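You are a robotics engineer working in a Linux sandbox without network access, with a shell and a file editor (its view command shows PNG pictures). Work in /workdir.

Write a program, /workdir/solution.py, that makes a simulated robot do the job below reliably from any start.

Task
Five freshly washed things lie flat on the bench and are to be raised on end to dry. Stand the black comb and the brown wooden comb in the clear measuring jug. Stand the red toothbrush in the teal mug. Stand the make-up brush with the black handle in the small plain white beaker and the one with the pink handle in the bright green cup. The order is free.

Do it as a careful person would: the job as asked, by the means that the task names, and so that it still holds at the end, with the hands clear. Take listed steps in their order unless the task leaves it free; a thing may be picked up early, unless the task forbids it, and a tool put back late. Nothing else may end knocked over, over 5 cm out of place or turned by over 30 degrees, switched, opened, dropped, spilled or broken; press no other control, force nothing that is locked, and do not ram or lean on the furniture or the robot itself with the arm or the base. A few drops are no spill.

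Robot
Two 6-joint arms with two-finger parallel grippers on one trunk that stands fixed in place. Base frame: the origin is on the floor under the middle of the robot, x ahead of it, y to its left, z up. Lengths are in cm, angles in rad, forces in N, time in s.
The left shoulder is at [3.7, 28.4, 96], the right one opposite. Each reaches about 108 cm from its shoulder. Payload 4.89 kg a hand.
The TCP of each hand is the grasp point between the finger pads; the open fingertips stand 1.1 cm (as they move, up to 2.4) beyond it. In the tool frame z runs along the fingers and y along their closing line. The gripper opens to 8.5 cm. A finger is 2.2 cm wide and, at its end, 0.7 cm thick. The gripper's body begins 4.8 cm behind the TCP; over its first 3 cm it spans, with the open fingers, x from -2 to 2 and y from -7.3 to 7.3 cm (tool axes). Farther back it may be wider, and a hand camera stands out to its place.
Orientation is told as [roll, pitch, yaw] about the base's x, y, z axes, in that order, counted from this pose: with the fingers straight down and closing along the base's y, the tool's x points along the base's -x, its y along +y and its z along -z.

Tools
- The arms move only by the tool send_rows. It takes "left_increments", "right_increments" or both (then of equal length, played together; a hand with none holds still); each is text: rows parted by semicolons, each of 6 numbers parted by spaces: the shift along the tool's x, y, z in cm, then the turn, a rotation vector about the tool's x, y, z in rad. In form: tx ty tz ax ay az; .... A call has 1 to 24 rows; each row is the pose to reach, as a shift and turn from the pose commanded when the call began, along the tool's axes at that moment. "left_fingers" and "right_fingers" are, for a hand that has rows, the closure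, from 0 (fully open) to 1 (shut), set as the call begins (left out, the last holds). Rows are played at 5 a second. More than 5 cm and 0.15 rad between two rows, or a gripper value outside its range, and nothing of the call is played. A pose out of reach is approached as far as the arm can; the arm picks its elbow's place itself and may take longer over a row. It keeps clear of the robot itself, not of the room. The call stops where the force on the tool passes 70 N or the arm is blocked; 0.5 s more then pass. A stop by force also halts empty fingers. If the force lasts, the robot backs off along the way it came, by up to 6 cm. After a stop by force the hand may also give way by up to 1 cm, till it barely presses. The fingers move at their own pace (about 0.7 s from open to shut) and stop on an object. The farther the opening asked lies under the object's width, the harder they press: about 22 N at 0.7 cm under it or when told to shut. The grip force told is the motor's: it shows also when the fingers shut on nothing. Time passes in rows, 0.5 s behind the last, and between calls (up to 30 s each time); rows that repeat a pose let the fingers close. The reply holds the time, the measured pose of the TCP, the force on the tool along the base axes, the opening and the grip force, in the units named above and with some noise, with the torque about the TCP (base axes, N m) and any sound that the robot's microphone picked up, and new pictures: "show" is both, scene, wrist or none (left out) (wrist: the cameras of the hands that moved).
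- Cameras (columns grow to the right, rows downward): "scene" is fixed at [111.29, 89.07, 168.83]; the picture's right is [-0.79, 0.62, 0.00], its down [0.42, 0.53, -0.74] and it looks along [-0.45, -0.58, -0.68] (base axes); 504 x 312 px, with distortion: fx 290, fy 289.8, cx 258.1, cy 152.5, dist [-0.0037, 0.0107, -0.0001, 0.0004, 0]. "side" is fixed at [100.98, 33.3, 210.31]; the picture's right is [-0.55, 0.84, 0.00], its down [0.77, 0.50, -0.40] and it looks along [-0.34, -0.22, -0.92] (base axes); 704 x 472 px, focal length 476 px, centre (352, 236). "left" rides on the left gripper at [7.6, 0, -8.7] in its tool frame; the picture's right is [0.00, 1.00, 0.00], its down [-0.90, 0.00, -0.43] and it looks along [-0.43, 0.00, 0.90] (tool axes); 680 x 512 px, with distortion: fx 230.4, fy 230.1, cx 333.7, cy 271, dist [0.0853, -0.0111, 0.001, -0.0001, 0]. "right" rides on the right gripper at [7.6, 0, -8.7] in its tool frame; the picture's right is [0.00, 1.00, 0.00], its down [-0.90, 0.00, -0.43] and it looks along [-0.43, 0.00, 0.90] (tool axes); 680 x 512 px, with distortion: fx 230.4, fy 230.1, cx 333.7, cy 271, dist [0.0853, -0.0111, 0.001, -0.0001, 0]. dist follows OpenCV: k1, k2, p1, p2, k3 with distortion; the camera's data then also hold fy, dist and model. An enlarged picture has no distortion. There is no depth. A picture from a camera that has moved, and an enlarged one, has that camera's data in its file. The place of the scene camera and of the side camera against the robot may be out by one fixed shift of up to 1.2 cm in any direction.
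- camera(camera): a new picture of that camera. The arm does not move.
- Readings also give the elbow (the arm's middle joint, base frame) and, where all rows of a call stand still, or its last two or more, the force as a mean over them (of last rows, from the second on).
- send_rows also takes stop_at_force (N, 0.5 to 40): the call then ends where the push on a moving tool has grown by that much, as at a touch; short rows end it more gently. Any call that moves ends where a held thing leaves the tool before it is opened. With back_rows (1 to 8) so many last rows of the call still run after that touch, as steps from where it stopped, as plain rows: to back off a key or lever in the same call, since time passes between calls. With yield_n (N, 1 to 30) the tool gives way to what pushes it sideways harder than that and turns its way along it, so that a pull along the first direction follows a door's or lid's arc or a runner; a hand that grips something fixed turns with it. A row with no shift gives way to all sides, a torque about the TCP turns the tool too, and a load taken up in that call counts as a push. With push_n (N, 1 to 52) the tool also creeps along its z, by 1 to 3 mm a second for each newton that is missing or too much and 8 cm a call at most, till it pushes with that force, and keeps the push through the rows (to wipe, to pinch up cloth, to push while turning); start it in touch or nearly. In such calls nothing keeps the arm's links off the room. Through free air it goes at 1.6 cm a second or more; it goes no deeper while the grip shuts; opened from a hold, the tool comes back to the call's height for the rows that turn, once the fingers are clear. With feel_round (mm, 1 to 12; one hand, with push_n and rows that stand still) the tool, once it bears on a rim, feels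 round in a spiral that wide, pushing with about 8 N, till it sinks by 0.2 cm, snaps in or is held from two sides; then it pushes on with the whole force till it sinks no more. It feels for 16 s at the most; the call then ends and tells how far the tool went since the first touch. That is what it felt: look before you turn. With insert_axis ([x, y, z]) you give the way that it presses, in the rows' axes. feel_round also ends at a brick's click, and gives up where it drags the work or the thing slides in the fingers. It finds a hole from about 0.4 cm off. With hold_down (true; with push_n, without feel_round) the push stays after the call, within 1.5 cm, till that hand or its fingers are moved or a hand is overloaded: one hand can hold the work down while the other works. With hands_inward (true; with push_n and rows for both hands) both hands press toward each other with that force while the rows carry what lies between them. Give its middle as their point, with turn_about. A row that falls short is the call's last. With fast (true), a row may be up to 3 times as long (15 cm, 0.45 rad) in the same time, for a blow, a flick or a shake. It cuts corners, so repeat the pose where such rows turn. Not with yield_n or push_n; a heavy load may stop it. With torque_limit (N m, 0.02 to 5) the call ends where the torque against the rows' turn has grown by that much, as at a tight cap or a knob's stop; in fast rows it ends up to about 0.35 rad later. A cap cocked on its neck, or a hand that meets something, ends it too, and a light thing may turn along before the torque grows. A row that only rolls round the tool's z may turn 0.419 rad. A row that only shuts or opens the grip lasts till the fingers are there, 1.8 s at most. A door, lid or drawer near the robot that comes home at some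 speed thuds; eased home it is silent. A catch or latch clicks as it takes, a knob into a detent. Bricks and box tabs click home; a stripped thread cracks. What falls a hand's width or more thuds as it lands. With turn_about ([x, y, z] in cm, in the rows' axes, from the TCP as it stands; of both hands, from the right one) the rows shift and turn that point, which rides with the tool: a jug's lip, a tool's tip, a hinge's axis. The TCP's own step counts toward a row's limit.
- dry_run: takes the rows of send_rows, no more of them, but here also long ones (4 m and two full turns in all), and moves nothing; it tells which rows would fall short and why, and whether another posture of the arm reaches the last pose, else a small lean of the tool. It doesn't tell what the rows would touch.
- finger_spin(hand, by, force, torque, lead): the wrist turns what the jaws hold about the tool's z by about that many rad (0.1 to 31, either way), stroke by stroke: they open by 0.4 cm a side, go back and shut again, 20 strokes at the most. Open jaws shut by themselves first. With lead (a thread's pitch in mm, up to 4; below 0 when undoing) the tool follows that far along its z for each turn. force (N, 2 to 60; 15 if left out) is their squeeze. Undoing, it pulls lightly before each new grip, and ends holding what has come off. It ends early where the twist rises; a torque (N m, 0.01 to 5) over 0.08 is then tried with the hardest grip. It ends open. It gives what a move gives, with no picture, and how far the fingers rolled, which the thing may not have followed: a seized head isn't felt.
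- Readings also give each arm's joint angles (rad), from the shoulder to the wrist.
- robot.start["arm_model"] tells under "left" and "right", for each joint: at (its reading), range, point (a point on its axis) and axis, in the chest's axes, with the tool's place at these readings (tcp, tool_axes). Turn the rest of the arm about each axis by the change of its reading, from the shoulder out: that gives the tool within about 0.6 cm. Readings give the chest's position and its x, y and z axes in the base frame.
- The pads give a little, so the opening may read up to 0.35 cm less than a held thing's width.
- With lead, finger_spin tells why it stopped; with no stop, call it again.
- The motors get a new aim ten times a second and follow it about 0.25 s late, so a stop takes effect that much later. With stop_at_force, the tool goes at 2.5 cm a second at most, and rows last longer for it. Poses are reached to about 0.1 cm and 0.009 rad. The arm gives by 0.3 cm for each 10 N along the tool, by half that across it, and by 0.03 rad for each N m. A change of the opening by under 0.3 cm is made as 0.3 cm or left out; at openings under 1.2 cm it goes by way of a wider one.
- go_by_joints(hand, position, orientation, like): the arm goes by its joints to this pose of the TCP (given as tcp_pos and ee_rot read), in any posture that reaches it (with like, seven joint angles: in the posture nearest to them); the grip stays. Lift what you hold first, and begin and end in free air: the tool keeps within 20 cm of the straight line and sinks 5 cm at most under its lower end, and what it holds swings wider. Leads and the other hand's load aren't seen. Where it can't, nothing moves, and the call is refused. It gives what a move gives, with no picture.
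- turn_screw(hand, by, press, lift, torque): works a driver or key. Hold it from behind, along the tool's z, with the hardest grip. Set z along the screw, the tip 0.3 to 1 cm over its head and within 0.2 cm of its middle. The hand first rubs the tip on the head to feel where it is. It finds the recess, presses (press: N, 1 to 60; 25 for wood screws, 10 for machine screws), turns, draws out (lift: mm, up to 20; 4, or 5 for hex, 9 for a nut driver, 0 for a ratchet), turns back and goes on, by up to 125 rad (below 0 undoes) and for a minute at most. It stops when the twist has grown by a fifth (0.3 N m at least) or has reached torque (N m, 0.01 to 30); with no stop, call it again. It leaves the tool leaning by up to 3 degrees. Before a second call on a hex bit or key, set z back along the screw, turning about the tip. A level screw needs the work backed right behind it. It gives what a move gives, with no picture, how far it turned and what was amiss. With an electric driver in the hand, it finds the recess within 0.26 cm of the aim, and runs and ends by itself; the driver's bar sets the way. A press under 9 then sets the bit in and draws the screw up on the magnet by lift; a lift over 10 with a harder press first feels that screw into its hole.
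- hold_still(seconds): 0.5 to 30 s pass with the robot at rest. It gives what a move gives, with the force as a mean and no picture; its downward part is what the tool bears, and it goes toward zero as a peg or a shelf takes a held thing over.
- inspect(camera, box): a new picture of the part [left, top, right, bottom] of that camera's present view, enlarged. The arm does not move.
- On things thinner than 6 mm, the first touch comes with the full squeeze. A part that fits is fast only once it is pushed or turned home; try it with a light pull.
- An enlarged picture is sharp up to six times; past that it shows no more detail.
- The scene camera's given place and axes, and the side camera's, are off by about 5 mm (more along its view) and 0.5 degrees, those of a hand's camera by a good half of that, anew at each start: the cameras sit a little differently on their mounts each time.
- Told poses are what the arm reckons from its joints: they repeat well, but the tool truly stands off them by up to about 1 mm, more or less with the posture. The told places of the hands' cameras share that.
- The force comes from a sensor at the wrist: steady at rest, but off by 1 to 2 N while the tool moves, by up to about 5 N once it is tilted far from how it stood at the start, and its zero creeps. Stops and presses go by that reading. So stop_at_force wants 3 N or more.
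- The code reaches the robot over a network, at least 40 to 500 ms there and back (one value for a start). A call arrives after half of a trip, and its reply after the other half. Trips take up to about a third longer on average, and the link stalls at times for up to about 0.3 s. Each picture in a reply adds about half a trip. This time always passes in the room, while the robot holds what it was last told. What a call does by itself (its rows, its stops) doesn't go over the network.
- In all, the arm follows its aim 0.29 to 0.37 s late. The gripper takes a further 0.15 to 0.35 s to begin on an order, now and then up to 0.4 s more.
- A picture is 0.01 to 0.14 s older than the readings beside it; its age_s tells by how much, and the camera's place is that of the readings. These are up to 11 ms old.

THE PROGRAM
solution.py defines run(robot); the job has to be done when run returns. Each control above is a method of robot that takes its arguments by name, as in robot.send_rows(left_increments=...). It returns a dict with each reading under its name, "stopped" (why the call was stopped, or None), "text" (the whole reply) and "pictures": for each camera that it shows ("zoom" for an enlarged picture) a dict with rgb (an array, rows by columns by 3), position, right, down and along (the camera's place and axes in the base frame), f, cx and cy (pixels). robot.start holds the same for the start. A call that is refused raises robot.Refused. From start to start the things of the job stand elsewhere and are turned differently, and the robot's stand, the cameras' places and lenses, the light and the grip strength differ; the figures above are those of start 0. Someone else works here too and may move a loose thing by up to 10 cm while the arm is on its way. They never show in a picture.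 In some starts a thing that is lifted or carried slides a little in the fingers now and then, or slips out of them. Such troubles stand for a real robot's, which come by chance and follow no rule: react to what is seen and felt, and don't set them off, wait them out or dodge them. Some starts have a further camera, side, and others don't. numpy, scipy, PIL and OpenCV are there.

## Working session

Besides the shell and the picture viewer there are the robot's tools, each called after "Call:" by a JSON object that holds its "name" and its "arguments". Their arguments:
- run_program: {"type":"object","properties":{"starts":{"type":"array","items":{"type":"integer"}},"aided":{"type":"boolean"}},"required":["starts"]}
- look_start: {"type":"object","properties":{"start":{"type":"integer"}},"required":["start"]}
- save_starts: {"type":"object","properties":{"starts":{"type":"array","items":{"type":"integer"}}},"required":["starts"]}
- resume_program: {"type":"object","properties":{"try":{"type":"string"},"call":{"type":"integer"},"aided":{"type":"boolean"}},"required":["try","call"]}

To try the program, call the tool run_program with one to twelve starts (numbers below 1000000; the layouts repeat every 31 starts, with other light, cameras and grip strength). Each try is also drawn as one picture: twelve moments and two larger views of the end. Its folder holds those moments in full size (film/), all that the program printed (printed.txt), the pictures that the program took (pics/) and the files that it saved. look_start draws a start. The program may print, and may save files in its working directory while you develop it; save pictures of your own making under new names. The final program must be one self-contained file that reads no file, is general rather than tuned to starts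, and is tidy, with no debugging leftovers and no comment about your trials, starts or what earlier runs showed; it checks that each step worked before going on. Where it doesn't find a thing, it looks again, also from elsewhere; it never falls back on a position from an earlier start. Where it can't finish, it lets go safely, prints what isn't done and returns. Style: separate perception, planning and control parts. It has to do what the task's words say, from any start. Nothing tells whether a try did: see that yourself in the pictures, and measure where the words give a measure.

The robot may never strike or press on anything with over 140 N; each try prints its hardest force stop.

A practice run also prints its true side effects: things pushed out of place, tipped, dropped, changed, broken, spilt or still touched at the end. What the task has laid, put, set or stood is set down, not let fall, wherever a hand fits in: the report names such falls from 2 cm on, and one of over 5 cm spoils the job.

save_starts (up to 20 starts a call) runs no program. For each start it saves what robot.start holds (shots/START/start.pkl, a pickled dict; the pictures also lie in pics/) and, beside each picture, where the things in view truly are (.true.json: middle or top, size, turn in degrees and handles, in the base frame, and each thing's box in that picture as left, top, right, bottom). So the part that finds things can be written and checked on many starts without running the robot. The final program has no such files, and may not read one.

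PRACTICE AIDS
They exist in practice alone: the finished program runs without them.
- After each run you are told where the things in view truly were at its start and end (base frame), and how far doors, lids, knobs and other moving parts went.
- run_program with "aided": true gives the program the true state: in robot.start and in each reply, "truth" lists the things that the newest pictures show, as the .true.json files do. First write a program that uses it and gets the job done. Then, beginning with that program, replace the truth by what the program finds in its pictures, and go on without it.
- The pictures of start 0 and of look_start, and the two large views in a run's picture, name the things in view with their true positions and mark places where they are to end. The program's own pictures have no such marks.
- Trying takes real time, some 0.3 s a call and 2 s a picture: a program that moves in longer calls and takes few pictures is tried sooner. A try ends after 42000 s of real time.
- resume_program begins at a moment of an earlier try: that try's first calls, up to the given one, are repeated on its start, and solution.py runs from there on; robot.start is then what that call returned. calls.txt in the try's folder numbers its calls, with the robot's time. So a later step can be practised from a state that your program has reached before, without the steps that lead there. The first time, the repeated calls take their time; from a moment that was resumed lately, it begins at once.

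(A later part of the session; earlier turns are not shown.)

Call:
{"name": "run_program", "arguments": {"starts": [73,75,76,77,79,80,81,85,86,87], "aided": true}}

```text
start 73: the program ran to its end; ended at 502 s after 168 calls; force stops 0; side effects: none; picture: runs/015_start73/film.png
truly, at the start (base frame, cm): toothbrush middle [68.4, -55.1, 86.7], turned -15.0 degrees; tooth mug top [65.3, -34.4, 86.5], turned 163.0 degrees; comb middle [70.5, 56.8, 86.2], turned 106.0 degrees; bench jug top [63.3, 14.6, 86.4], turned 19.0 degrees; comb middle [63.6, 33.6, 86.2], turned 16.0 degrees; make-up brush middle [81.3, -11.0, 87.0], turned -86.0 degrees; rinse beaker top [72.0, 0.4, 86.5], turned 99.0 degrees; make-up brush middle [86.2, -11.0, 87.0], turned -95.0 degrees; soda cup top [64.3, -13.3, 86.5], turned -72.0 degrees; bench jug middle [64.7, 15.1, 93.2], turned 19.0 degrees; tooth mug middle [65.3, -34.4, 91.0], turned 163.0 degrees; weighing cup middle [64.3, -13.3, 89.8], turned -72.0 degrees; ultraviolet steriliser box start button middle [82.8, 20.9, 91.2], slid to -0.0 (shut 0.0, open 0.3); rinsing beaker middle [72.0, 0.4, 90.0], turned 99.0 degrees; ultraviolet steriliser box lid middle [84.9, 34.0, 91.7], turned to -0.0 degrees (shut 0.0, open 100.0); ultraviolet steriliser box middle [85.0, 31.6, 88.5], turned -90.0 degrees
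truly, at the end (base frame, cm): toothbrush middle [67.7, -34.4, 95.5], turned 0.0 degrees; tooth mug top [65.3, -34.4, 86.5], turned 163.0 degrees; comb middle [66.2, 11.5, 95.8], turned 139.0 degrees; bench jug top [63.3, 14.6, 86.4], turned 19.0 degrees; comb middle [62.1, 19.1, 98.2], turned -71.0 degrees; make-up brush middle [73.8, 0.7, 93.9], turned 11.0 degrees; rinse beaker top [72.0, 0.4, 86.5], turned 99.0 degrees; make-up brush middle [66.9, -12.5, 93.9], turned 10.0 degrees; soda cup top [64.3, -13.3, 86.5], turned -72.0 degrees; tooth mug middle [65.3, -34.4, 91.0], turned 163.0 degrees; toothbrush head middle [88.8, -78.0, 104.9], turned -90.0 degrees; gel nail swatch middle [82.0, 53.8, 86.5], turned -96.0 degrees
truly, parts that move: ultraviolet steriliser box start button slides from 0 (shut) to 3 (open) mm: -0 at the start, -0 to -0 on the way, -0 at the end; ultraviolet steriliser box lid turns from 0 (shut) to 100 (open) degrees: -0 at the start, -0 to -0 on the way, -0 at the end; electric toothbrush power button slides from 0 (shut) to 3 (open) mm: -0 at the start, -0 to -0 on the way, -0 at the end; brush washer pad turns from 0 (shut) to 360 (open) degrees: 0 at the start, 0 to 0 on the way, 0 at the end; brush washer switch slides from 0 (shut) to 18 (open) mm: 0 at the start, 0 to 0 on the way, 0 at the end; wax warmer dial turns from 0 (shut) to 180 (open) degrees: 0 at the start, 0 to 0 on the way, 0 at the end; roller heater switch slides from 0 (shut) to 18 (open) mm: 0 at the start, 0 to 0 on the way, 0 at the end; straightener arm turns from 0 (shut) to 9 (open) degrees: 9 at the start, 9 to 9 on the way, 9 at the end
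survey 86.25 [0.66, 0.67, 0.61, 0.56] [('black m', 0.73, 0), ('pink ma', 0.83, 0), ('red too', 0.89, 0), ('black c', 0.82, 0), ('brown c', 0.8, 0)]
  touch -0.28 85.97
black m h0.64 0.3 v0.62 0.3 v0.58 0.3 st 0.66
pink ma h0.80 0.1 v0.71 0.2 v0.76 0.3 st 0.62
red too h0.71 1.0 v0.67 0.0 v0.68 0.1 st 0.61
black c h0.78 0.4 v0.42 0.2 v0.37 0.2 st 0.59
  watcher 24.2
brown c h0.00 0.0 v0.23 0.1 v0.25 0.3 st 0.55
survey 85.97 [0.59, 0.52, 0.45, 0.36] [('black m', 0.56, 1), ('pink ma', 0.4, 1), ('red too', 0.61, 1), ('black c', 0.37, 1), ('brown c', 0.59, 1)]
All five things are seen standing in their vessels.

start 75: the program ran to its end; ended at 649 s after 201 calls; force stops 0; side effects: none; picture: runs/015_start75/film.png
truly, at the start (base frame, cm): toothbrush middle [80.7, -61.3, 86.7], turned -170.0 degrees; tooth mug top [68.9, -44.8, 86.5], turned 149.0 degrees; comb middle [77.3, 49.1, 86.2], turned -31.0 degrees; bench jug top [80.4, 15.9, 86.4], turned -96.0 degrees; comb middle [68.4, 13.6, 86.2], turned 95.0 degrees; make-up brush middle [91.3, -16.0, 87.0], turned -86.0 degrees; rinse beaker top [78.7, -2.1, 86.5], turned -108.0 degrees; make-up brush middle [96.2, -16.0, 87.0], turned -95.0 degrees; soda cup top [81.3, -23.9, 86.5], turned 43.0 degrees; bench jug middle [80.3, 14.4, 93.2], turned -96.0 degrees; tooth mug middle [68.9, -44.8, 91.0], turned 149.0 degrees; rinsing beaker middle [78.7, -2.1, 90.0], turned -108.0 degrees; ultraviolet steriliser box start button middle [92.8, 15.9, 91.2], slid to -0.0 (shut 0.0, open 0.3); ultraviolet steriliser box lid middle [94.9, 29.0, 91.7], turned to -0.0 degrees (shut 0.0, open 100.0); ultraviolet steriliser box middle [95.0, 26.6, 88.5], turned -90.0 degrees; weighing cup middle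 [81.3, -23.9, 89.8], turned 43.0 degrees
truly, at the end (base frame, cm): toothbrush middle [71.1, -45.6, 95.5], turned -14.0 degrees; tooth mug top [68.9, -44.8, 86.5], turned 149.0 degrees; comb middle [84.5, 14.9, 95.8], turned 165.0 degrees; bench jug top [80.4, 15.9, 86.4], turned -96.0 degrees; comb middle [80.3, 11.2, 98.2], turned 93.0 degrees; make-up brush middle [80.1, -1.6, 93.5], turned 26.0 degrees; rinse beaker top [78.7, -2.1, 86.5], turned -108.0 degrees; make-up brush middle [84.1, -23.4, 93.9], turned 14.0 degrees; soda cup top [81.4, -23.9, 86.5], turned 43.0 degrees; tooth mug middle [68.9, -44.8, 91.0], turned 149.0 degrees
truly, parts that move: ultraviolet steriliser box start button slides from 0 (shut) to 3 (open) mm: -0 at the start, -0 to -0 on the way, -0 at the end; ultraviolet steriliser box lid turns from 0 (shut) to 100 (open) degrees: -0 at the start, -0 to -0 on the way, -0 at the end; brush washer pad turns from 0 (shut) to 360 (open) degrees: 0 at the start, 0 to 0 on the way, 0 at the end; brush washer switch slides from 0 (shut) to 18 (open) mm: 0 at the start, 0 to 0 on the way, 0 at the end; nail lamp timer button slides from 0 (shut) to 3 (open) mm: -0 at the start, -0 to -0 on the way, -0 at the end; wax warmer dial turns from 0 (shut) to 180 (open) degrees: 0 at the start, 0 to 0 on the way, 0 at the end; straightener arm turns from 0 (shut) to 9 (open) degrees: 9 at the start, 9 to 9 on the way, 9 at the end; nail lamp tray slides from 0 (shut) to 100 (open) mm: 0 at the start, 0 to 0 on the way, 0 at the end
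survey 86.25 [0.55, 0.54, 0.55, 0.32] [('black m', 0.6, 0), ('pink ma', 0.73, 0), ('red too', 0.6, 0), ('black c', 0.67, 0), ('brown c', 0.83, 0)]
  plan black make-up brush right [ 9.9   0.63 -0.1   0.  ] True 12
  touch -0.26 85.99
black m h0.62 1.2 h0.54 0.8 v0.62 0.5 v0.55 0.6 st 0.67
pink ma h0.83 0.3 v0.68 0.4 v0.72 0.4 st 0.67
red too h0.66 0.1 v0.76 0.2 v0.76 0.2 st 0.58
black c
Setback: it slipped out of the fingers. Looking at the bench again.
survey 85.99 [0.5, 0.47, 0.45, 0.29] [('black m', 0.61, 1), ('pink ma', 0.53, 1), ('red too', 0.66, 1), ('black c', 0.72, 0), ('brown c', 0.78, 0)]
black c h0.73 1.1 h0.59 0.1 v0.36 0.3 v0.37 0.2 st 0.49
  watcher 12.2
brown c h0.00 0.0 v0.32 0.4 v0.36 0.3 st 0.39
survey 85.99 [0.5, 0.47, 0.44, 0.27] [('black m', 0.6, 1), ('pink ma', 0.56, 1), ('red too', 0.66, 1), ('black c', 0.45, 1), ('brown c', 0.53, 1)]
All five things are seen standing in their vessels.

start 76: the program ran to its end; ended at 659 s after 236 calls; force stops 0; side effects: none; picture: runs/015_start76/film.png
truly, at the start (base frame, cm): toothbrush middle [80.6, -48.3, 86.7], turned -42.0 degrees; tooth mug top [78.2, -31.8, 86.5], turned -49.0 degrees; comb middle [79.1, 66.8, 86.2], turned -13.0 degrees; bench jug top [75.5, 14.0, 86.4], turned 153.0 degrees; comb middle [69.0, 41.9, 86.2], turned -90.0 degrees; make-up brush middle [91.3, -6.0, 87.0], turned -86.0 degrees; rinse beaker top [73.3, -1.5, 86.5], turned -172.0 degrees; make-up brush middle [96.2, -6.0, 87.0], turned -95.0 degrees; soda cup top [82.5, -12.1, 86.5], turned -124.0 degrees; bench jug middle [74.2, 14.6, 93.2], turned 153.0 degrees; tooth mug middle [78.2, -31.8, 91.0], turned -49.0 degrees; rinsing beaker middle [73.3, -1.5, 90.0], turned -172.0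 degrees; ultraviolet steriliser box start button middle [92.8, 25.9, 91.2], slid to -0.0 (shut 0.0, open 0.3); ultraviolet steriliser box lid middle [94.9, 39.0, 91.7], turned to -0.0 degrees (shut 0.0, open 100.0); ultraviolet steriliser box middle [95.0, 36.6, 88.5], turned -90.0 degrees; weighing cup middle [82.5, -12.1, 89.8], turned -124.0 degrees
truly, at the end (base frame, cm): toothbrush middle [80.4, -31.2, 95.4], turned 15.0 degrees; tooth mug top [78.2, -31.8, 86.5], turned -49.0 degrees; comb middle [78.5, 17.1, 95.8], turned -134.0 degrees; bench jug top [75.5, 14.0, 86.4], turned 153.0 degrees; comb middle [76.0, 11.7, 96.4], turned 93.0 degrees; make-up brush middle [74.9, -0.6, 93.9], turned 31.0 degrees; rinse beaker top [73.3, -1.5, 86.5], turned -172.0 degrees; make-up brush middle [84.9, -10.7, 93.9], turned 19.0 degrees; soda cup top [82.5, -12.1, 86.5], turned -124.0 degrees
truly, parts that move: ultraviolet steriliser box start button slides from 0 (shut) to 3 (open) mm: -0 at the start, -0 to -0 on the way, -0 at the end; ultraviolet steriliser box lid turns from 0 (shut) to 100 (open) degrees: -0 at the start, -0 to -0 on the way, -0 at the end; brush washer switch slides from 0 (shut) to 18 (open) mm: 0 at the start, 0 to 0 on the way, 0 at the end; brush washer pad turns from 0 (shut) to 360 (open) degrees: 0 at the start, 0 to 0 on the way, 0 at the end; electric toothbrush power button slides from 0 (shut) to 3 (open) mm: -0 at the start, -0 to -0 on the way, -0 at the end; wax warmer dial turns from 0 (shut) to 180 (open) degrees: 0 at the start, 0 to 0 on the way, 0 at the end; straightener arm turns from 0 (shut) to 9 (open) degrees: 9 at the start, 9 to 9 on the way, 9 at the end; nail lamp tray slides from 0 (shut) to 100 (open) mm: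 0 at the start, 0 to 0 on the way, 0 at the end
survey 86.5 [0.44, 0.6, 0.62, 0.43] [('black m', 0.66, 0), ('pink ma', 0.76, 0), ('red too', 0.77, 0), ('black c', 0.81, 0), ('brown c', 0.89, 0)]
  plan black make-up brush right [4.5  0.26 0.1  0.  ] False 5
  sight 0.64 0.5
  sight 0.39 0.3
  touch -0.66 85.84
black m h0.61 0.6 v0.64 0.3 v0.60 0.2 st 0.60
pink ma h0.88 0.5 v0.67 0.3 v0.73 0.2 st 0.62
red too
Setback: it slipped out of the fingers. Looking at the bench again.
survey 85.84 [0.56, 0.55, 0.47, 0.38] [('black m', 0.55, 1), ('pink ma', 0.5, 1), ('red too', 0.76, 0), ('black c', 0.85, 0), ('brown c', 0.8, 0)]
red too h0.78 0.2 v0.65 0.1 v0.73 0.1 st 0.37
  touch 0.18 86.02
black c h0.85 1.7 h0.84 0.2 v0.26 0.0 v0.27 0.2 st 0.72
  touch 0.2 86.03
brown c
Setback: it slipped out of the fingers. Looking at the bench again.
survey 85.84 [0.5, 0.56, 0.48, 0.35] [('black m', 0.55, 1), ('pink ma', 0.52, 1), ('red too', 0.57, 1), ('black c', 0.59, 1), ('brown c', 0.8, 0)]
  touch 0.19 86.02
brown c h0.86 0.9 v0.47 0.3 v0.43 0.2 st 0.80
survey 85.84 [0.51, 0.54, 0.44, 0.29] [('black m', 0.55, 1), ('pink ma', 0.49, 1), ('red too', 0.65, 1), ('black c', 0.48, 1), ('brown c', 0.72, 1)]
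All five things are seen standing in their vessels.

start 77: the program ran to its end; ended at 609 s after 199 calls; force stops 0; side effects: none; picture: runs/015_start77/film.png
truly, at the start (base frame, cm): toothbrush middle [75.7, -63.3, 86.7], turned -66.0 degrees; tooth mug top [64.2, -42.7, 86.5], turned 11.0 degrees; comb middle [70.6, 51.2, 86.2], turned 83.0 degrees; bench jug top [64.6, 22.2, 86.4], turned -67.0 degrees; comb middle [55.3, 51.0, 86.2], turned -98.0 degrees; make-up brush middle [81.3, -11.0, 87.0], turned -86.0 degrees; rinse beaker top [72.4, -10.3, 86.5], turned 3.0 degrees; make-up brush middle [86.2, -11.0, 87.0], turned -95.0 degrees; soda cup top [59.8, -6.3, 86.5], turned 83.0 degrees; bench jug middle [65.2, 20.8, 93.2], turned -67.0 degrees; ultraviolet steriliser box start button middle [82.8, 20.9, 91.2], slid to -0.0 (shut 0.0, open 0.3); weighing cup middle [59.8, -6.3, 89.8], turned 83.0 degrees; ultraviolet steriliser box lid middle [84.9, 34.0, 91.7], turned to -0.0 degrees (shut 0.0, open 100.0); tooth mug middle [64.2, -42.7, 91.0], turned 11.0 degrees; ultraviolet steriliser box middle [85.0, 31.6, 88.5], turned -90.0 degrees; rinsing beaker middle [72.4, -10.3, 90.0], turned 3.0 degrees
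truly, at the end (base frame, cm): toothbrush middle [66.4, -43.4, 95.5], turned -16.0 degrees; tooth mug top [64.2, -42.7, 86.5], turned 11.0 degrees; comb middle [69.0, 22.2, 95.8], turned -179.0 degrees; bench jug top [64.5, 22.2, 86.4], turned -66.0 degrees; comb middle [62.3, 17.9, 98.2], turned 59.0 degrees; make-up brush middle [74.0, -9.4, 93.9], turned 29.0 degrees; rinse beaker top [72.4, -10.3, 86.5], turned 3.0 degrees; make-up brush middle [62.4, -5.7, 93.9], turned 11.0 degrees; soda cup top [59.8, -6.3, 86.5], turned 83.0 degrees; tooth mug middle [64.2, -42.7, 91.0], turned 11.0 degrees; toothbrush head middle [88.8, -78.0, 104.9], turned -90.0 degrees; gel nail swatch middle [81.8, 54.1, 86.5], turned -104.0 degrees
truly, parts that move: ultraviolet steriliser box start button slides from 0 (shut) to 3 (open) mm: -0 at the start, -0 to -0 on the way, -0 at the end; ultraviolet steriliser box lid turns from 0 (shut) to 100 (open) degrees: -0 at the start, -0 to -0 on the way, -0 at the end; electric toothbrush power button slides from 0 (shut) to 3 (open) mm: -0 at the start, -0 to -0 on the way, -0 at the end; brush washer pad turns from 0 (shut) to 360 (open) degrees: 0 at the start, 0 to 0 on the way, 0 at the end; brush washer switch slides from 0 (shut) to 18 (open) mm: 0 at the start, 0 to 0 on the way, 0 at the end; nail lamp timer button slides from 0 (shut) to 3 (open) mm: -0 at the start, -0 to -0 on the way, -0 at the end; wax warmer dial turns from 0 (shut) to 180 (open) degrees: 0 at the start, 0 to 0 on the way, 0 at the end; roller heater switch slides from 0 (shut) to 18 (open) mm: 0 at the start, 0 to 0 on the way, 0 at the end
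survey 86.25 [0.7, 0.75, 0.66, 0.59] [('black m', 0.68, 0), ('pink ma', 0.73, 0), ('red too', 0.83, 0), ('black c', 0.84, 0), ('brown c', 0.95, 0)]
  touch -0.35 85.9
black m h0.69 0.4 v0.67 0.1 v0.63 0.0 st 0.62
pink ma h0.88 0.2 v0.78 0.0 v0.79 0.1 st 0.65
red too h0.81 0.2 v0.78 0.1 v0.80 0.1 st 0.43
  sight 0.97 5.7
  plan black comb left [ 7.5  -0.26  0.    0.  ] False 2
  touch 0.37 86.27
black c h0.68 1.3 h0.57 0.2 v0.41 0.1 v0.30 0.1 st 0.59
brown c h0.78 1.1 h0.75 0.0 v0.30 0.2 v0.29 0.2 st 0.60
survey 85.9 [0.67, 0.65, 0.55, 0.47] [('black m', 0.49, 1), ('pink ma', 0.43, 1), ('red too', 0.78, 1), ('black c', 0.5, 1), ('brown c', 0.51, 1)]
All five things are seen standing in their vessels.

start 79: the program ran to its end; ended at 462 s after 163 calls; force stops 0; side effects: none; picture: runs/015_start79/film.png
truly, at the start (base frame, cm): toothbrush middle [76.9, -62.9, 86.7], turned 87.0 degrees; tooth mug top [64.1, -30.7, 86.5], turned -45.0 degrees; comb middle [74.8, 54.0, 86.2], turned 177.0 degrees; bench jug top [72.5, 14.3, 86.4], turned -149.0 degrees; comb middle [70.4, 37.6, 86.2], turned -64.0 degrees; make-up brush middle [86.3, -11.0, 87.0], turned -86.0 degrees; rinse beaker top [72.6, -3.2, 86.5], turned 60.0 degrees; make-up brush middle [91.2, -11.0, 87.0], turned -95.0 degrees; soda cup top [75.6, -21.2, 86.5], turned -160.0 degrees; bench jug middle [71.3, 13.5, 93.2], turned -149.0 degrees; tooth mug middle [64.1, -30.7, 91.0], turned -45.0 degrees; weighing cup middle [75.6, -21.2, 89.8], turned -160.0 degrees; rinsing beaker middle [72.6, -3.2, 90.0], turned 60.0 degrees; ultraviolet steriliser box start button middle [87.8, 20.9, 91.2], slid to -0.0 (shut 0.0, open 0.3)
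truly, at the end (base frame, cm): toothbrush middle [66.4, -30.8, 95.5], turned 0.0 degrees; tooth mug top [64.1, -30.7, 86.5], turned -45.0 degrees; comb middle [74.0, 14.6, 94.3], turned -127.0 degrees; bench jug top [72.5, 14.3, 86.4], turned -149.0 degrees; comb middle [72.9, 17.0, 96.7], turned -97.0 degrees; make-up brush middle [74.3, -2.3, 93.9], turned 30.0 degrees; rinse beaker top [72.6, -3.2, 86.5], turned 60.0 degrees; make-up brush middle [78.4, -22.0, 93.9], turned -20.0 degrees; soda cup top [75.7, -21.3, 86.5], turned -160.0 degrees; tooth mug middle [64.1, -30.7, 91.0], turned -45.0 degrees
truly, parts that move: ultraviolet steriliser box start button slides from 0 (shut) to 3 (open) mm: -0 at the start, -0 to -0 on the way, -0 at the end; electric toothbrush power button slides from 0 (shut) to 3 (open) mm: -0 at the start, -0 to -0 on the way, -0 at the end; brush washer pad turns from 0 (shut) to 360 (open) degrees: 0 at the start, 0 to 0 on the way, 0 at the end; brush washer switch slides from 0 (shut) to 18 (open) mm: 0 at the start, 0 to 0 on the way, 0 at the end; ultraviolet steriliser box lid turns from 0 (shut) to 100 (open) degrees: -0 at the start, -0 to -0 on the way, -0 at the end; wax warmer dial turns from 0 (shut) to 180 (open) degrees: 0 at the start, 0 to 0 on the way, 0 at the end; straightener arm turns from 0 (shut) to 9 (open) degrees: 9 at the start, 9 to 9 on the way, 9 at the end; hair straightener heat slider slides from 0 (shut) to 24 (open) mm: 0 at the start, 0 to 0 on the way, 0 at the end
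survey 86.0 [0.73, 0.78, 0.63, 0.5] [('black m', 0.76, 0), ('pink ma', 0.83, 0), ('red too', 0.83, 0), ('black c', 0.85, 0), ('brown c', 0.91, 0)]
  touch 0.05 86.05
black m h0.69 0.5 v0.74 0.1 v0.68 0.1 st 0.67
pink ma h0.82 0.4 v0.77 0.1 v0.79 0.1 st 0.67
red too h0.78 0.4 v0.81 0.2 v0.80 0.2 st 0.63
black c h0.80 0.1 v0.37 0.2 v0.32 0.2 st 0.63
  watcher 11.3
brown c h0.73 0.3 v0.36 0.1 v0.33 0.1 st 0.26
brown c h0.73 0.3 v0.36 0.1 v0.33 0.1
Setback: it does not show in its vessel. Looking at the bench again.
survey 86.01 [0.68, 0.69, 0.56, 0.45] [('black m', 0.53, 1), ('pink ma', 0.49, 1), ('red too', 0.73, 1), ('black c', 0.46, 1), ('brown c', 0.57, 1)]
All five things are seen standing in their vessels.

start 80: the program ran to its end; ended at 510 s after 183 calls; force stops 0; side effects: none; picture: runs/015_start80/film.png
truly, at the start (base frame, cm): toothbrush middle [68.9, -28.9, 86.7], turned 136.0 degrees; tooth mug top [61.6, -42.1, 86.5], turned -117.0 degrees; comb middle [56.9, 30.2, 86.2], turned 104.0 degrees; bench jug top [69.0, 15.0, 86.4], turned 90.0 degrees; comb middle [58.6, 58.8, 86.2], turned 106.0 degrees; make-up brush middle [81.3, -11.0, 87.0], turned -86.0 degrees; rinse beaker top [56.1, 3.4, 86.5], turned -20.0 degrees; make-up brush middle [86.2, -11.0, 87.0], turned -95.0 degrees; soda cup top [59.3, -15.4, 86.5], turned 9.0 degrees; bench jug middle [69.0, 16.4, 93.2], turned 90.0 degrees; weighing cup middle [59.3, -15.4, 89.8], turned 9.0 degrees; rinsing beaker middle [56.1, 3.4, 90.0], turned -20.0 degrees; tooth mug middle [61.6, -42.1, 91.0], turned -117.0 degrees; ultraviolet steriliser box start button middle [82.8, 20.9, 91.2], slid to -0.0 (shut 0.0, open 0.3); ultraviolet steriliser box lid middle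 [84.9, 34.0, 91.7], turned to -0.0 degrees (shut 0.0, open 100.0); heated roller middle [85.0, -24.5, 89.0], turned -90.0 degrees
truly, at the end (base frame, cm): toothbrush middle [63.7, -42.9, 95.5], turned -13.0 degrees; tooth mug top [61.6, -42.1, 86.5], turned -117.0 degrees; comb middle [73.4, 14.9, 95.8], turned 179.0 degrees; bench jug top [69.0, 15.0, 86.4], turned 90.0 degrees; comb middle [69.0, 12.2, 96.2], turned 71.0 degrees; make-up brush middle [57.2, 4.2, 93.3], turned 29.0 degrees; rinse beaker top [56.1, 3.4, 86.5], turned -20.0 degrees; make-up brush middle [61.0, -15.1, 92.7], turned 9.0 degrees; soda cup top [59.4, -15.4, 86.5], turned 9.0 degrees; tooth mug middle [61.6, -42.1, 91.0], turned -117.0 degrees; toothbrush head middle [88.8, -78.0, 104.9], turned -90.0 degrees; gel nail swatch middle [82.0, 53.8, 86.5], turned -96.0 degrees
truly, parts that move: ultraviolet steriliser box start button slides from 0 (shut) to 3 (open) mm: -0 at the start, -0 to -0 on the way, -0 at the end; ultraviolet steriliser box lid turns from 0 (shut) to 100 (open) degrees: -0 at the start, -0 to -0 on the way, -0 at the end; brush washer pad turns from 0 (shut) to 360 (open) degrees: 0 at the start, 0 to 0 on the way, 0 at the end; brush washer switch slides from 0 (shut) to 18 (open) mm: 0 at the start, 0 to 0 on the way, 0 at the end; nail lamp timer button slides from 0 (shut) to 3 (open) mm: -0 at the start, -0 to -0 on the way, -0 at the end; wax warmer dial turns from 0 (shut) to 180 (open) degrees: 0 at the start, 0 to 0 on the way, 0 at the end; roller heater switch slides from 0 (shut) to 18 (open) mm: 0 at the start, 0 to 0 on the way, 0 at the end
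survey 86.25 [0.75, 0.75, 0.55, 0.54] [('black m', 0.61, 0), ('pink ma', 0.65, 0), ('red too', 0.77, 0), ('black c', 0.81, 0), ('brown c', 0.96, 0)]
  touch -0.18 86.07
black m h0.69 0.3 v0.68 0.3 v0.69 0.4 st 0.74
pink ma h0.90 0.2 v0.78 0.2 v0.77 0.3 st 0.62
  watcher 12.3
red too h0.80 0.2 v0.75 0.2 v0.78 0.3 st 0.47
  plan black comb left [12.  0.  0.  0.] False 2
black c h0.61 0.1 v0.37 0.2 v0.44 0.1 st 0.53
brown c h0.95 0.2 v0.28 0.3 v0.34 0.1 st 0.58
survey 86.03 [0.74, 0.71, 0.42, 0.49] [('black m', 0.6, 1), ('pink ma', 0.62, 1), ('red too', 0.78, 1), ('black c', 0.42, 1), ('brown c', 0.64, 1)]
All five things are seen standing in their vessels.

start 81: the program ran to its end; ended at 476 s after 164 calls; force stops 0; side effects: none; picture: runs/015_start81/film.png
truly, at the start (base frame, cm): toothbrush middle [74.8, -70.0, 86.7], turned 111.0 degrees; tooth mug top [59.7, -44.4, 86.5], turned 6.0 degrees; comb middle [61.9, 31.1, 86.2], turned 167.0 degrees; bench jug top [65.7, 15.5, 86.4], turned 171.0 degrees; comb middle [61.5, 56.9, 86.2], turned -106.0 degrees; make-up brush middle [81.3, -11.0, 87.0], turned -86.0 degrees; rinse beaker top [59.8, 2.8, 86.5], turned -20.0 degrees; make-up brush middle [86.2, -11.0, 87.0], turned -95.0 degrees; soda cup top [68.7, -16.0, 86.5], turned 130.0 degrees; tooth mug middle [59.7, -44.4, 91.0], turned 6.0 degrees; bench jug middle [64.3, 15.7, 93.2], turned 171.0 degrees; rinsing beaker middle [59.8, 2.8, 90.0], turned -20.0 degrees; heated roller middle [85.0, -34.9, 89.0], turned -90.0 degrees; heated roller middle [86.2, -40.1, 89.0], turned -90.0 degrees; heated roller middle [86.2, -29.7, 89.0], turned -90.0 degrees; weighing cup middle [68.7, -16.0, 89.8], turned 130.0 degrees
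truly, at the end (base frame, cm): toothbrush middle [61.9, -45.0, 95.5], turned -13.0 degrees; tooth mug top [59.7, -44.4, 86.5], turned 6.0 degrees; comb middle [64.5, 11.3, 95.8], turned 77.0 degrees; bench jug top [65.7, 15.5, 86.4], turned 171.0 degrees; comb middle [66.9, 20.1, 98.2], turned -105.0 degrees; make-up brush middle [61.4, 3.8, 93.9], turned 36.0 degrees; rinse beaker top [59.8, 2.8, 86.5], turned -20.0 degrees; make-up brush middle [71.3, -15.2, 93.9], turned 10.0 degrees; soda cup top [68.7, -16.0, 86.5], turned 130.0 degrees; tooth mug middle [59.7, -44.4, 91.0], turned 6.0 degrees; toothbrush head middle [88.8, -78.0, 104.9], turned -90.0 degrees; gel nail swatch middle [82.0, 53.8, 86.5], turned -96.0 degrees
truly, parts that move: ultraviolet steriliser box start button slides from 0 (shut) to 3 (open) mm: -0 at the start, -0 to -0 on the way, -0 at the end; electric toothbrush power button slides from 0 (shut) to 3 (open) mm: -0 at the start, -0 to -0 on the way, -0 at the end; brush washer pad turns from 0 (shut) to 360 (open) degrees: 0 at the start, 0 to 0 on the way, 0 at the end; brush washer switch slides from 0 (shut) to 18 (open) mm: 0 at the start, 0 to 0 on the way, 0 at the end; ultraviolet steriliser box lid turns from 0 (shut) to 100 (open) degrees: -0 at the start, -0 to -0 on the way, -0 at the end; nail lamp timer button slides from 0 (shut) to 3 (open) mm: -0 at the start, -0 to -0 on the way, -0 at the end; wax warmer dial turns from 0 (shut) to 180 (open) degrees: 0 at the start, 0 to 0 on the way, 0 at the end; roller heater lid turns from 0 (shut) to 100 (open) degrees: -0 at the start, -0 to -0 on the way, -0 at the end
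survey 86.0 [0.7, 0.65, 0.63, 0.52] [('black m', 0.72, 0), ('pink ma', 0.8, 0), ('red too', 0.89, 0), ('black c', 0.73, 0), ('brown c', 0.96, 0)]
  touch -0.08 85.92
black m h0.69 0.3 v0.61 0.3 v0.57 0.3 st 0.57
pink ma h0.83 0.2 v0.76 0.1 v0.78 0.1 st 0.60
red too h0.75 0.2 v0.71 0.0 v0.73 0.1 st 0.55
black c h0.00 0.0 v0.39 0.2 v0.35 0.2 st 0.59
  touch 0.16 86.07
brown c h0.00 0.0 v0.31 0.0 v0.32 0.1 st 0.48
survey 85.92 [0.63, 0.56, 0.54, 0.45] [('black m', 0.55, 1), ('pink ma', 0.43, 1), ('red too', 0.66, 1), ('black c', 0.5, 1), ('brown c', 0.53, 1)]
All five things are seen standing in their vessels.

start 85: the program did not end by itself; ended at 27 s after 11 calls; force stops 0; side effects: none; picture: runs/015_start85/film.png
truly, at the start (base frame, cm): toothbrush middle [71.5, -62.9, 86.7], turned 103.0 degrees; tooth mug top [63.6, -42.6, 86.5], turned 80.0 degrees; comb middle [74.4, 40.3, 86.2], turned 68.0 degrees; bench jug top [64.3, 9.6, 86.4], turned -51.0 degrees; comb middle [68.7, 25.5, 86.2], turned 13.0 degrees; make-up brush middle [86.3, -16.0, 87.0], turned -86.0 degrees; rinse beaker top [61.9, -8.2, 86.5], turned -108.0 degrees; make-up brush middle [91.2, -16.0, 87.0], turned -95.0 degrees; soda cup top [74.4, -17.4, 86.5], turned -141.0 degrees; bench jug middle [65.2, 8.5, 93.2], turned -51.0 degrees; tooth mug middle [63.6, -42.6, 91.0], turned 80.0 degrees; weighing cup middle [74.4, -17.4, 89.8], turned -141.0 degrees; rinsing beaker middle [61.9, -8.2, 90.0], turned -108.0 degrees; ultraviolet steriliser box start button middle [87.8, 15.9, 91.2], slid to -0.0 (shut 0.0, open 0.3); ultraviolet steriliser box lid middle [89.9, 29.0, 91.7], turned to -0.0 degrees (shut 0.0, open 100.0); ultraviolet steriliser box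 middle [90.0, 26.6, 88.5], turned -90.0 degrees
truly, at the end (base frame, cm): toothbrush middle [71.5, -62.9, 86.7], turned 103.0 degrees; tooth mug top [63.6, -42.6, 86.5], turned 80.0 degrees; comb middle [74.4, 40.3, 86.2], turned 68.0 degrees; bench jug top [64.3, 9.6, 86.4], turned -51.0 degrees; comb middle [68.7, 25.5, 86.2], turned 13.0 degrees; make-up brush middle [86.3, -16.0, 87.0], turned -86.0 degrees; rinse beaker top [61.9, -8.2, 86.5], turned -108.0 degrees; make-up brush middle [91.2, -16.0, 87.0], turned -95.0 degrees; soda cup top [74.4, -17.4, 86.5], turned -141.0 degrees; tooth mug middle [63.6, -42.6, 91.0], turned 80.0 degrees
truly, parts that move: ultraviolet steriliser box start button slides from 0 (shut) to 3 (open) mm: -0 at the start, -0 to -0 on the way, -0 at the end; ultraviolet steriliser box lid turns from 0 (shut) to 100 (open) degrees: -0 at the start, -0 to -0 on the way, -0 at the end; brush washer pad turns from 0 (shut) to 360 (open) degrees: 0 at the start, 0 to 0 on the way, 0 at the end; electric toothbrush power button slides from 0 (shut) to 3 (open) mm: -0 at the start, -0 to -0 on the way, -0 at the end; brush washer switch slides from 0 (shut) to 18 (open) mm: 0 at the start, 0 to 0 on the way, 0 at the end; nail lamp timer button slides from 0 (shut) to 3 (open) mm: -0 at the start, -0 to -0 on the way, -0 at the end

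start 86: the program ran to its end; ended at 517 s after 181 calls; force stops 0; side effects: none; picture: runs/015_start86/film.png
truly, at the start (base frame, cm): toothbrush middle [75.7, -48.7, 86.7], turned 20.0 degrees; tooth mug top [69.6, -32.0, 86.5], turned 130.0 degrees; comb middle [82.3, 47.7, 86.2], turned 118.0 degrees; bench jug top [79.0, 15.0, 86.4], turned 90.0 degrees; comb middle [69.0, 38.0, 86.2], turned -90.0 degrees; make-up brush middle [91.3, -11.0, 87.0], turned -86.0 degrees; rinse beaker top [65.9, 3.8, 86.5], turned -82.0 degrees; make-up brush middle [96.2, -11.0, 87.0], turned -95.0 degrees; soda cup top [69.6, -12.5, 86.5], turned 39.0 degrees; weighing cup middle [69.6, -12.5, 89.8], turned 39.0 degrees; tooth mug middle [69.6, -32.0, 91.0], turned 130.0 degrees; bench jug middle [79.0, 16.4, 93.2], turned 90.0 degrees; rinsing beaker middle [65.9, 3.8, 90.0], turned -82.0 degrees; ultraviolet steriliser box lid middle [94.9, 34.0, 91.7], turned to -0.0 degrees (shut 0.0, open 100.0); ultraviolet steriliser box start button middle [92.8, 20.9, 91.2], slid to -0.0 (shut 0.0, open 0.3); ultraviolet steriliser box middle [95.0, 31.6, 88.5], turned -90.0 degrees
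truly, at the end (base frame, cm): toothbrush middle [71.8, -32.2, 95.4], turned -2.0 degrees; tooth mug top [69.6, -32.0, 86.5], turned 130.0 degrees; comb middle [83.2, 14.8, 95.8], turned -180.0 degrees; bench jug top [79.0, 15.0, 86.4], turned 90.0 degrees; comb middle [79.4, 12.4, 96.3], turned 96.0 degrees; make-up brush middle [67.2, 5.2, 93.9], turned 50.0 degrees; rinse beaker top [65.9, 3.8, 86.5], turned -82.0 degrees; make-up brush middle [71.8, -11.9, 93.1], turned 11.0 degrees; soda cup top [69.6, -12.5, 86.5], turned 39.0 degrees; tooth mug middle [69.6, -32.0, 91.0], turned 130.0 degrees
truly, parts that move: ultraviolet steriliser box lid turns from 0 (shut) to 100 (open) degrees: -0 at the start, -0 to -0 on the way, -0 at the end; ultraviolet steriliser box start button slides from 0 (shut) to 3 (open) mm: -0 at the start, -0 to -0 on the way, -0 at the end; brush washer pad turns from 0 (shut) to 360 (open) degrees: 0 at the start, 0 to 0 on the way, 0 at the end; brush washer switch slides from 0 (shut) to 18 (open) mm: 0 at the start, 0 to 0 on the way, 0 at the end; electric toothbrush power button slides from 0 (shut) to 3 (open) mm: -0 at the start, -0 to -0 on the way, -0 at the end; wax warmer dial turns from 0 (shut) to 180 (open) degrees: 0 at the start, 0 to 0 on the way, 0 at the end; bench third top drawer slides from 0 (shut) to 400 (open) mm: 0 at the start, 0 to 0 on the way, 0 at the end; straightener arm turns from 0 (shut) to 9 (open) degrees: 9 at the start, 9 to 9 on the way, 9 at the end
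survey 85.75 [0.64, 0.74, 0.64, 0.46] [('black m', 0.74, 0), ('pink ma', 0.8, 0), ('red too', 0.73, 0), ('black c', 0.79, 0), ('brown c', 0.93, 0)]
  touch 0.23 85.98
black m h0.70 0.7 v0.73 0.0 v0.72 0.1 st 0.69
pink ma h0.92 0.3 v0.79 0.1 v0.81 0.1 st 0.68
red too h0.66 0.4 v0.79 0.3 v0.76 0.2 st 0.52
  plan black comb left [ 7.5  -0.26  0.    0.  ] False 2
black c h0.66 0.2 v0.36 0.2 v0.40 0.2 st 0.61
brown c h0.79 0.1 v0.43 0.3 v0.39 0.0 st 0.63
survey 85.98 [0.65, 0.7, 0.6, 0.42] [('black m', 0.48, 1), ('pink ma', 0.76, 1), ('red too', 0.68, 1), ('black c', 0.47, 1), ('brown c', 0.66, 1)]
All five things are seen standing in their vessels.

start 87: the program ran to its end; ended at 637 s after 216 calls; force stops 0; side effects: none; picture: runs/015_start87/film.png
truly, at the start (base frame, cm): toothbrush middle [84.1, -61.5, 86.7], turned -87.0 degrees; tooth mug top [79.4, -43.2, 86.5], turned -20.0 degrees; comb middle [80.0, 50.7, 86.2], turned 88.0 degrees; bench jug top [68.9, 19.8, 86.4], turned 8.0 degrees; comb middle [70.6, 51.8, 86.2], turned 76.0 degrees; make-up brush middle [91.3, -6.0, 87.0], turned -86.0 degrees; rinse beaker top [82.4, -1.9, 86.5], turned 48.0 degrees; make-up brush middle [96.2, -6.0, 87.0], turned -95.0 degrees; soda cup top [71.5, 4.0, 86.5], turned -100.0 degrees; bench jug middle [70.4, 20.0, 93.2], turned 8.0 degrees; weighing cup middle [71.5, 4.0, 89.8], turned -100.0 degrees; tooth mug middle [79.4, -43.2, 91.0], turned -20.0 degrees; rinsing beaker middle [82.4, -1.9, 90.0], turned 48.0 degrees
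truly, at the end (base frame, cm): toothbrush middle [81.7, -43.3, 95.5], turned -2.0 degrees; tooth mug top [79.4, -43.2, 86.5], turned -20.0 degrees; comb middle [71.1, 16.0, 95.8], turned 121.0 degrees; bench jug top [68.9, 19.8, 86.4], turned 8.0 degrees; comb middle [70.1, 24.4, 98.2], turned -106.0 degrees; make-up brush middle [83.9, -0.9, 93.9], turned 23.0 degrees; rinse beaker top [82.4, -1.9, 86.5], turned 48.0 degrees; make-up brush middle [73.9, 5.4, 93.9], turned 28.0 degrees; soda cup top [71.5, 4.0, 86.5], turned -100.0 degrees; tooth mug middle [79.4, -43.2, 91.0], turned -20.0 degrees
truly, parts that move: ultraviolet steriliser box start button slides from 0 (shut) to 3 (open) mm: -0 at the start, -0 to -0 on the way, -0 at the end; brush washer switch slides from 0 (shut) to 18 (open) mm: 0 at the start, 0 to 0 on the way, 0 at the end; electric toothbrush power button slides from 0 (shut) to 3 (open) mm: -0 at the start, -0 to -0 on the way, -0 at the end; ultraviolet steriliser box lid turns from 0 (shut) to 100 (open) degrees: -0 at the start, -0 to -0 on the way, -0 at the end; brush washer pad turns from 0 (shut) to 360 (open) degrees: 0 at the start, 0 to 0 on the way, 0 at the end; wax warmer dial turns from 0 (shut) to 180 (open) degrees: 0 at the start, 0 to 0 on the way, 0 at the end; straightener arm turns from 0 (shut) to 9 (open) degrees: 9 at the start, 9 to 9 on the way, 9 at the end; bench second top drawer slides from 0 (shut) to 400 (open) mm: 0 at the start, 0 to 0 on the way, 0 at the end
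survey 86.25 [0.62, 0.66, 0.53, 0.49] [('black m', 0.7, 0), ('pink ma', 0.78, 0), ('red too', 0.83, 0), ('black c', 0.8, 0), ('brown c', 0.94, 0)]
  touch -0.22 86.03
black m h0.63 0.3 v0.62 0.1 v0.59 0.2 st 0.61
pink ma h0.76 0.3 v0.66 0.2 v0.66 0.2 st 0.55
red too
Setback: it slipped out of the fingers. Looking at the bench again.
survey 86.03 [0.59, 0.58, 0.42, 0.49] [('black m', 0.59, 1), ('pink ma', 0.54, 1), ('red too', 0.74, 0), ('black c', 0.8, 0), ('brown c', 0.92, 0)]
red too h0.90 0.2 v0.71 0.1 v0.72 0.1 st 0.60
black c h0.58 0.3 v0.37 0.2 v0.35 0.2 st 0.57
  watcher 10.9
brown c
Setback: it slipped out of the fingers. Looking at the bench again.
survey 86.03 [0.53, 0.58, 0.42, 0.44] [('black m', 0.59, 1), ('pink ma', 0.49, 1), ('red too', 0.68, 1), ('black c', 0.6, 1), ('brown c', 0.93, 0)]
  watcher 10.9
brown c h0.76 0.5 v0.29 0.1 v0.30 0.2 st 0.44
survey 86.03 [0.54, 0.58, 0.43, 0.38] [('black m', 0.58, 1), ('pink ma', 0.42, 1), ('red too', 0.67, 1), ('black c', 0.48, 1), ('brown c', 0.57, 1)]
All five things are seen standing in their vessels.
```

```bash
cd /workdir; ls -la --time-style=full-iso runs/015_start85 runs/015_start85/pics | head -50; cat runs/015_start85/calls.txt; cat runs/015_start85/printed.txt; ls -la --time-style=full-iso runs/015_start8[16]/printed.txt runs/015_start8[16]/film.png; free -m; cat /sys/fs/cgroup/memory.max /sys/fs/cgroup/memory.peak /sys/fs/cgroup/memory.events 2>/dev/null; df -h /workdir /tmp | cat; du -sh runs
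```

```text
runs/015_start85:
total 1496
drwxr-xr-x  4 agent agent    4096 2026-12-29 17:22:51.039895455 +0000 .
drwxr-xr-x 54 agent agent    4096 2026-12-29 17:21:38.555892398 +0000 ..
-rw-r--r--  1 agent agent     207 1970-01-01 00:00:00.000000000 +0000 calls.txt
drwxr-xr-x  2 agent agent    4096 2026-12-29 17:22:50.939895451 +0000 film
-rw-r--r--  1 agent agent 1411267 1970-01-01 00:00:00.000000000 +0000 film.png
drwxr-xr-x  2 agent agent    4096 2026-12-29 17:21:05.321768755 +0000 pics
-rw-r--r--  1 agent agent       0 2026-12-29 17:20:26.695889367 +0000 printed.txt
-rw-r--r--  1 agent agent   94924 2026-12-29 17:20:26.404219859 +0000 solution.py

runs/015_start85/pics:
total 6080
drwxr-xr-x 2 agent agent   4096 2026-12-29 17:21:05.321768755 +0000 .
drwxr-xr-x 4 agent agent   4096 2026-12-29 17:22:51.039895455 +0000 ..
-rw-r--r-- 1 agent agent    267 1970-01-01 00:00:00.000000000 +0000 000_left.json
-rw-r--r-- 1 agent agent 415959 1970-01-01 00:00:00.000000000 +0000 000_left.png
-rw-r--r-- 1 agent agent    271 1970-01-01 00:00:00.000000000 +0000 000_right.json
-rw-r--r-- 1 agent agent 464803 1970-01-01 00:00:00.000000000 +0000 000_right.png
-rw-r--r-- 1 agent agent    275 1970-01-01 00:00:00.000000000 +0000 000_scene.json
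-rw-r--r-- 1 agent agent 271405 1970-01-01 00:00:00.000000000 +0000 000_scene.png
-rw-r--r-- 1 agent agent    195 1970-01-01 00:00:00.000000000 +0000 000_side.json
-rw-r--r-- 1 agent agent 489717 1970-01-01 00:00:00.000000000 +0000 000_side.png
-rw-r--r-- 1 agent agent    268 1970-01-01 00:00:00.000000000 +0000 002_left.json
-rw-r--r-- 1 agent agent 430004 1970-01-01 00:00:00.000000000 +0000 002_left.png
-rw-r--r-- 1 agent agent    271 1970-01-01 00:00:00.000000000 +0000 002_right.json
-rw-r--r-- 1 agent agent 461163 1970-01-01 00:00:00.000000000 +0000 002_right.png
-rw-r--r-- 1 agent agent    269 1970-01-01 00:00:00.000000000 +0000 005_left.json
-rw-r--r-- 1 agent agent 421258 1970-01-01 00:00:00.000000000 +0000 005_left.png
-rw-r--r-- 1 agent agent    270 1970-01-01 00:00:00.000000000 +0000 005_right.json
-rw-r--r-- 1 agent agent 467747 1970-01-01 00:00:00.000000000 +0000 005_right.png
-rw-r--r-- 1 agent agent    270 1970-01-01 00:00:00.000000000 +0000 007_left.json
-rw-r--r-- 1 agent agent 412352 1970-01-01 00:00:00.000000000 +0000 007_left.png
-rw-r--r-- 1 agent agent    266 1970-01-01 00:00:00.000000000 +0000 007_right.json
-rw-r--r-- 1 agent agent 476899 1970-01-01 00:00:00.000000000 +0000 007_right.png
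-rw-r--r-- 1 agent agent    276 1970-01-01 00:00:00.000000000 +0000 010_left.json
-rw-r--r-- 1 agent agent 425063 1970-01-01 00:00:00.000000000 +0000 010_left.png
-rw-r--r-- 1 agent agent    276 1970-01-01 00:00:00.000000000 +0000 010_right.json
-rw-r--r-- 1 agent agent 481950 1970-01-01 00:00:00.000000000 +0000 010_right.png
-rw-r--r-- 1 agent agent    274 1970-01-01 00:00:00.000000000 +0000 012_left.json
-rw-r--r-- 1 agent agent 439599 1970-01-01 00:00:00.000000000 +0000 012_left.png
-rw-r--r-- 1 agent agent    278 1970-01-01 00:00:00.000000000 +0000 012_right.json
-rw-r--r-- 1 agent agent 476727 1970-01-01 00:00:00.000000000 +0000 012_right.png
1 3.4 s send_rows
2 4.3 s send_rows
3 7.3 s send_rows
4 8.3 s send_rows
5 11.3 s send_rows
6 12.3 s send_rows
7 16.9 s send_rows
8 17.9 s send_rows
9 21.5 s send_rows
10 22.5 s send_rows
11 27.1 s send_rows
-rw-r--r-- 1 agent agent 1757460 1970-01-01 00:00:00.000000000 +0000 runs/015_start81/film.png
-rw-r--r-- 1 agent agent     615 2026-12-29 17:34:40.855925394 +0000 runs/015_start81/printed.txt
-rw-r--r-- 1 agent agent 1746261 1970-01-01 00:00:00.000000000 +0000 runs/015_start86/film.png
-rw-r--r-- 1 agent agent     653 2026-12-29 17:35:27.711927370 +0000 runs/015_start86/printed.txt
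               total        used        free      shared  buff/cache   available
Mem:            3984         348        3313          13         548        3636
Swap:              0           0           0
Filesystem      Size  Used Avail Use% Mounted on
/dev/vda        252G  5.4G   76G   7% /
/dev/vda        252G  5.4G   76G   7% /
3.0G	runs
```

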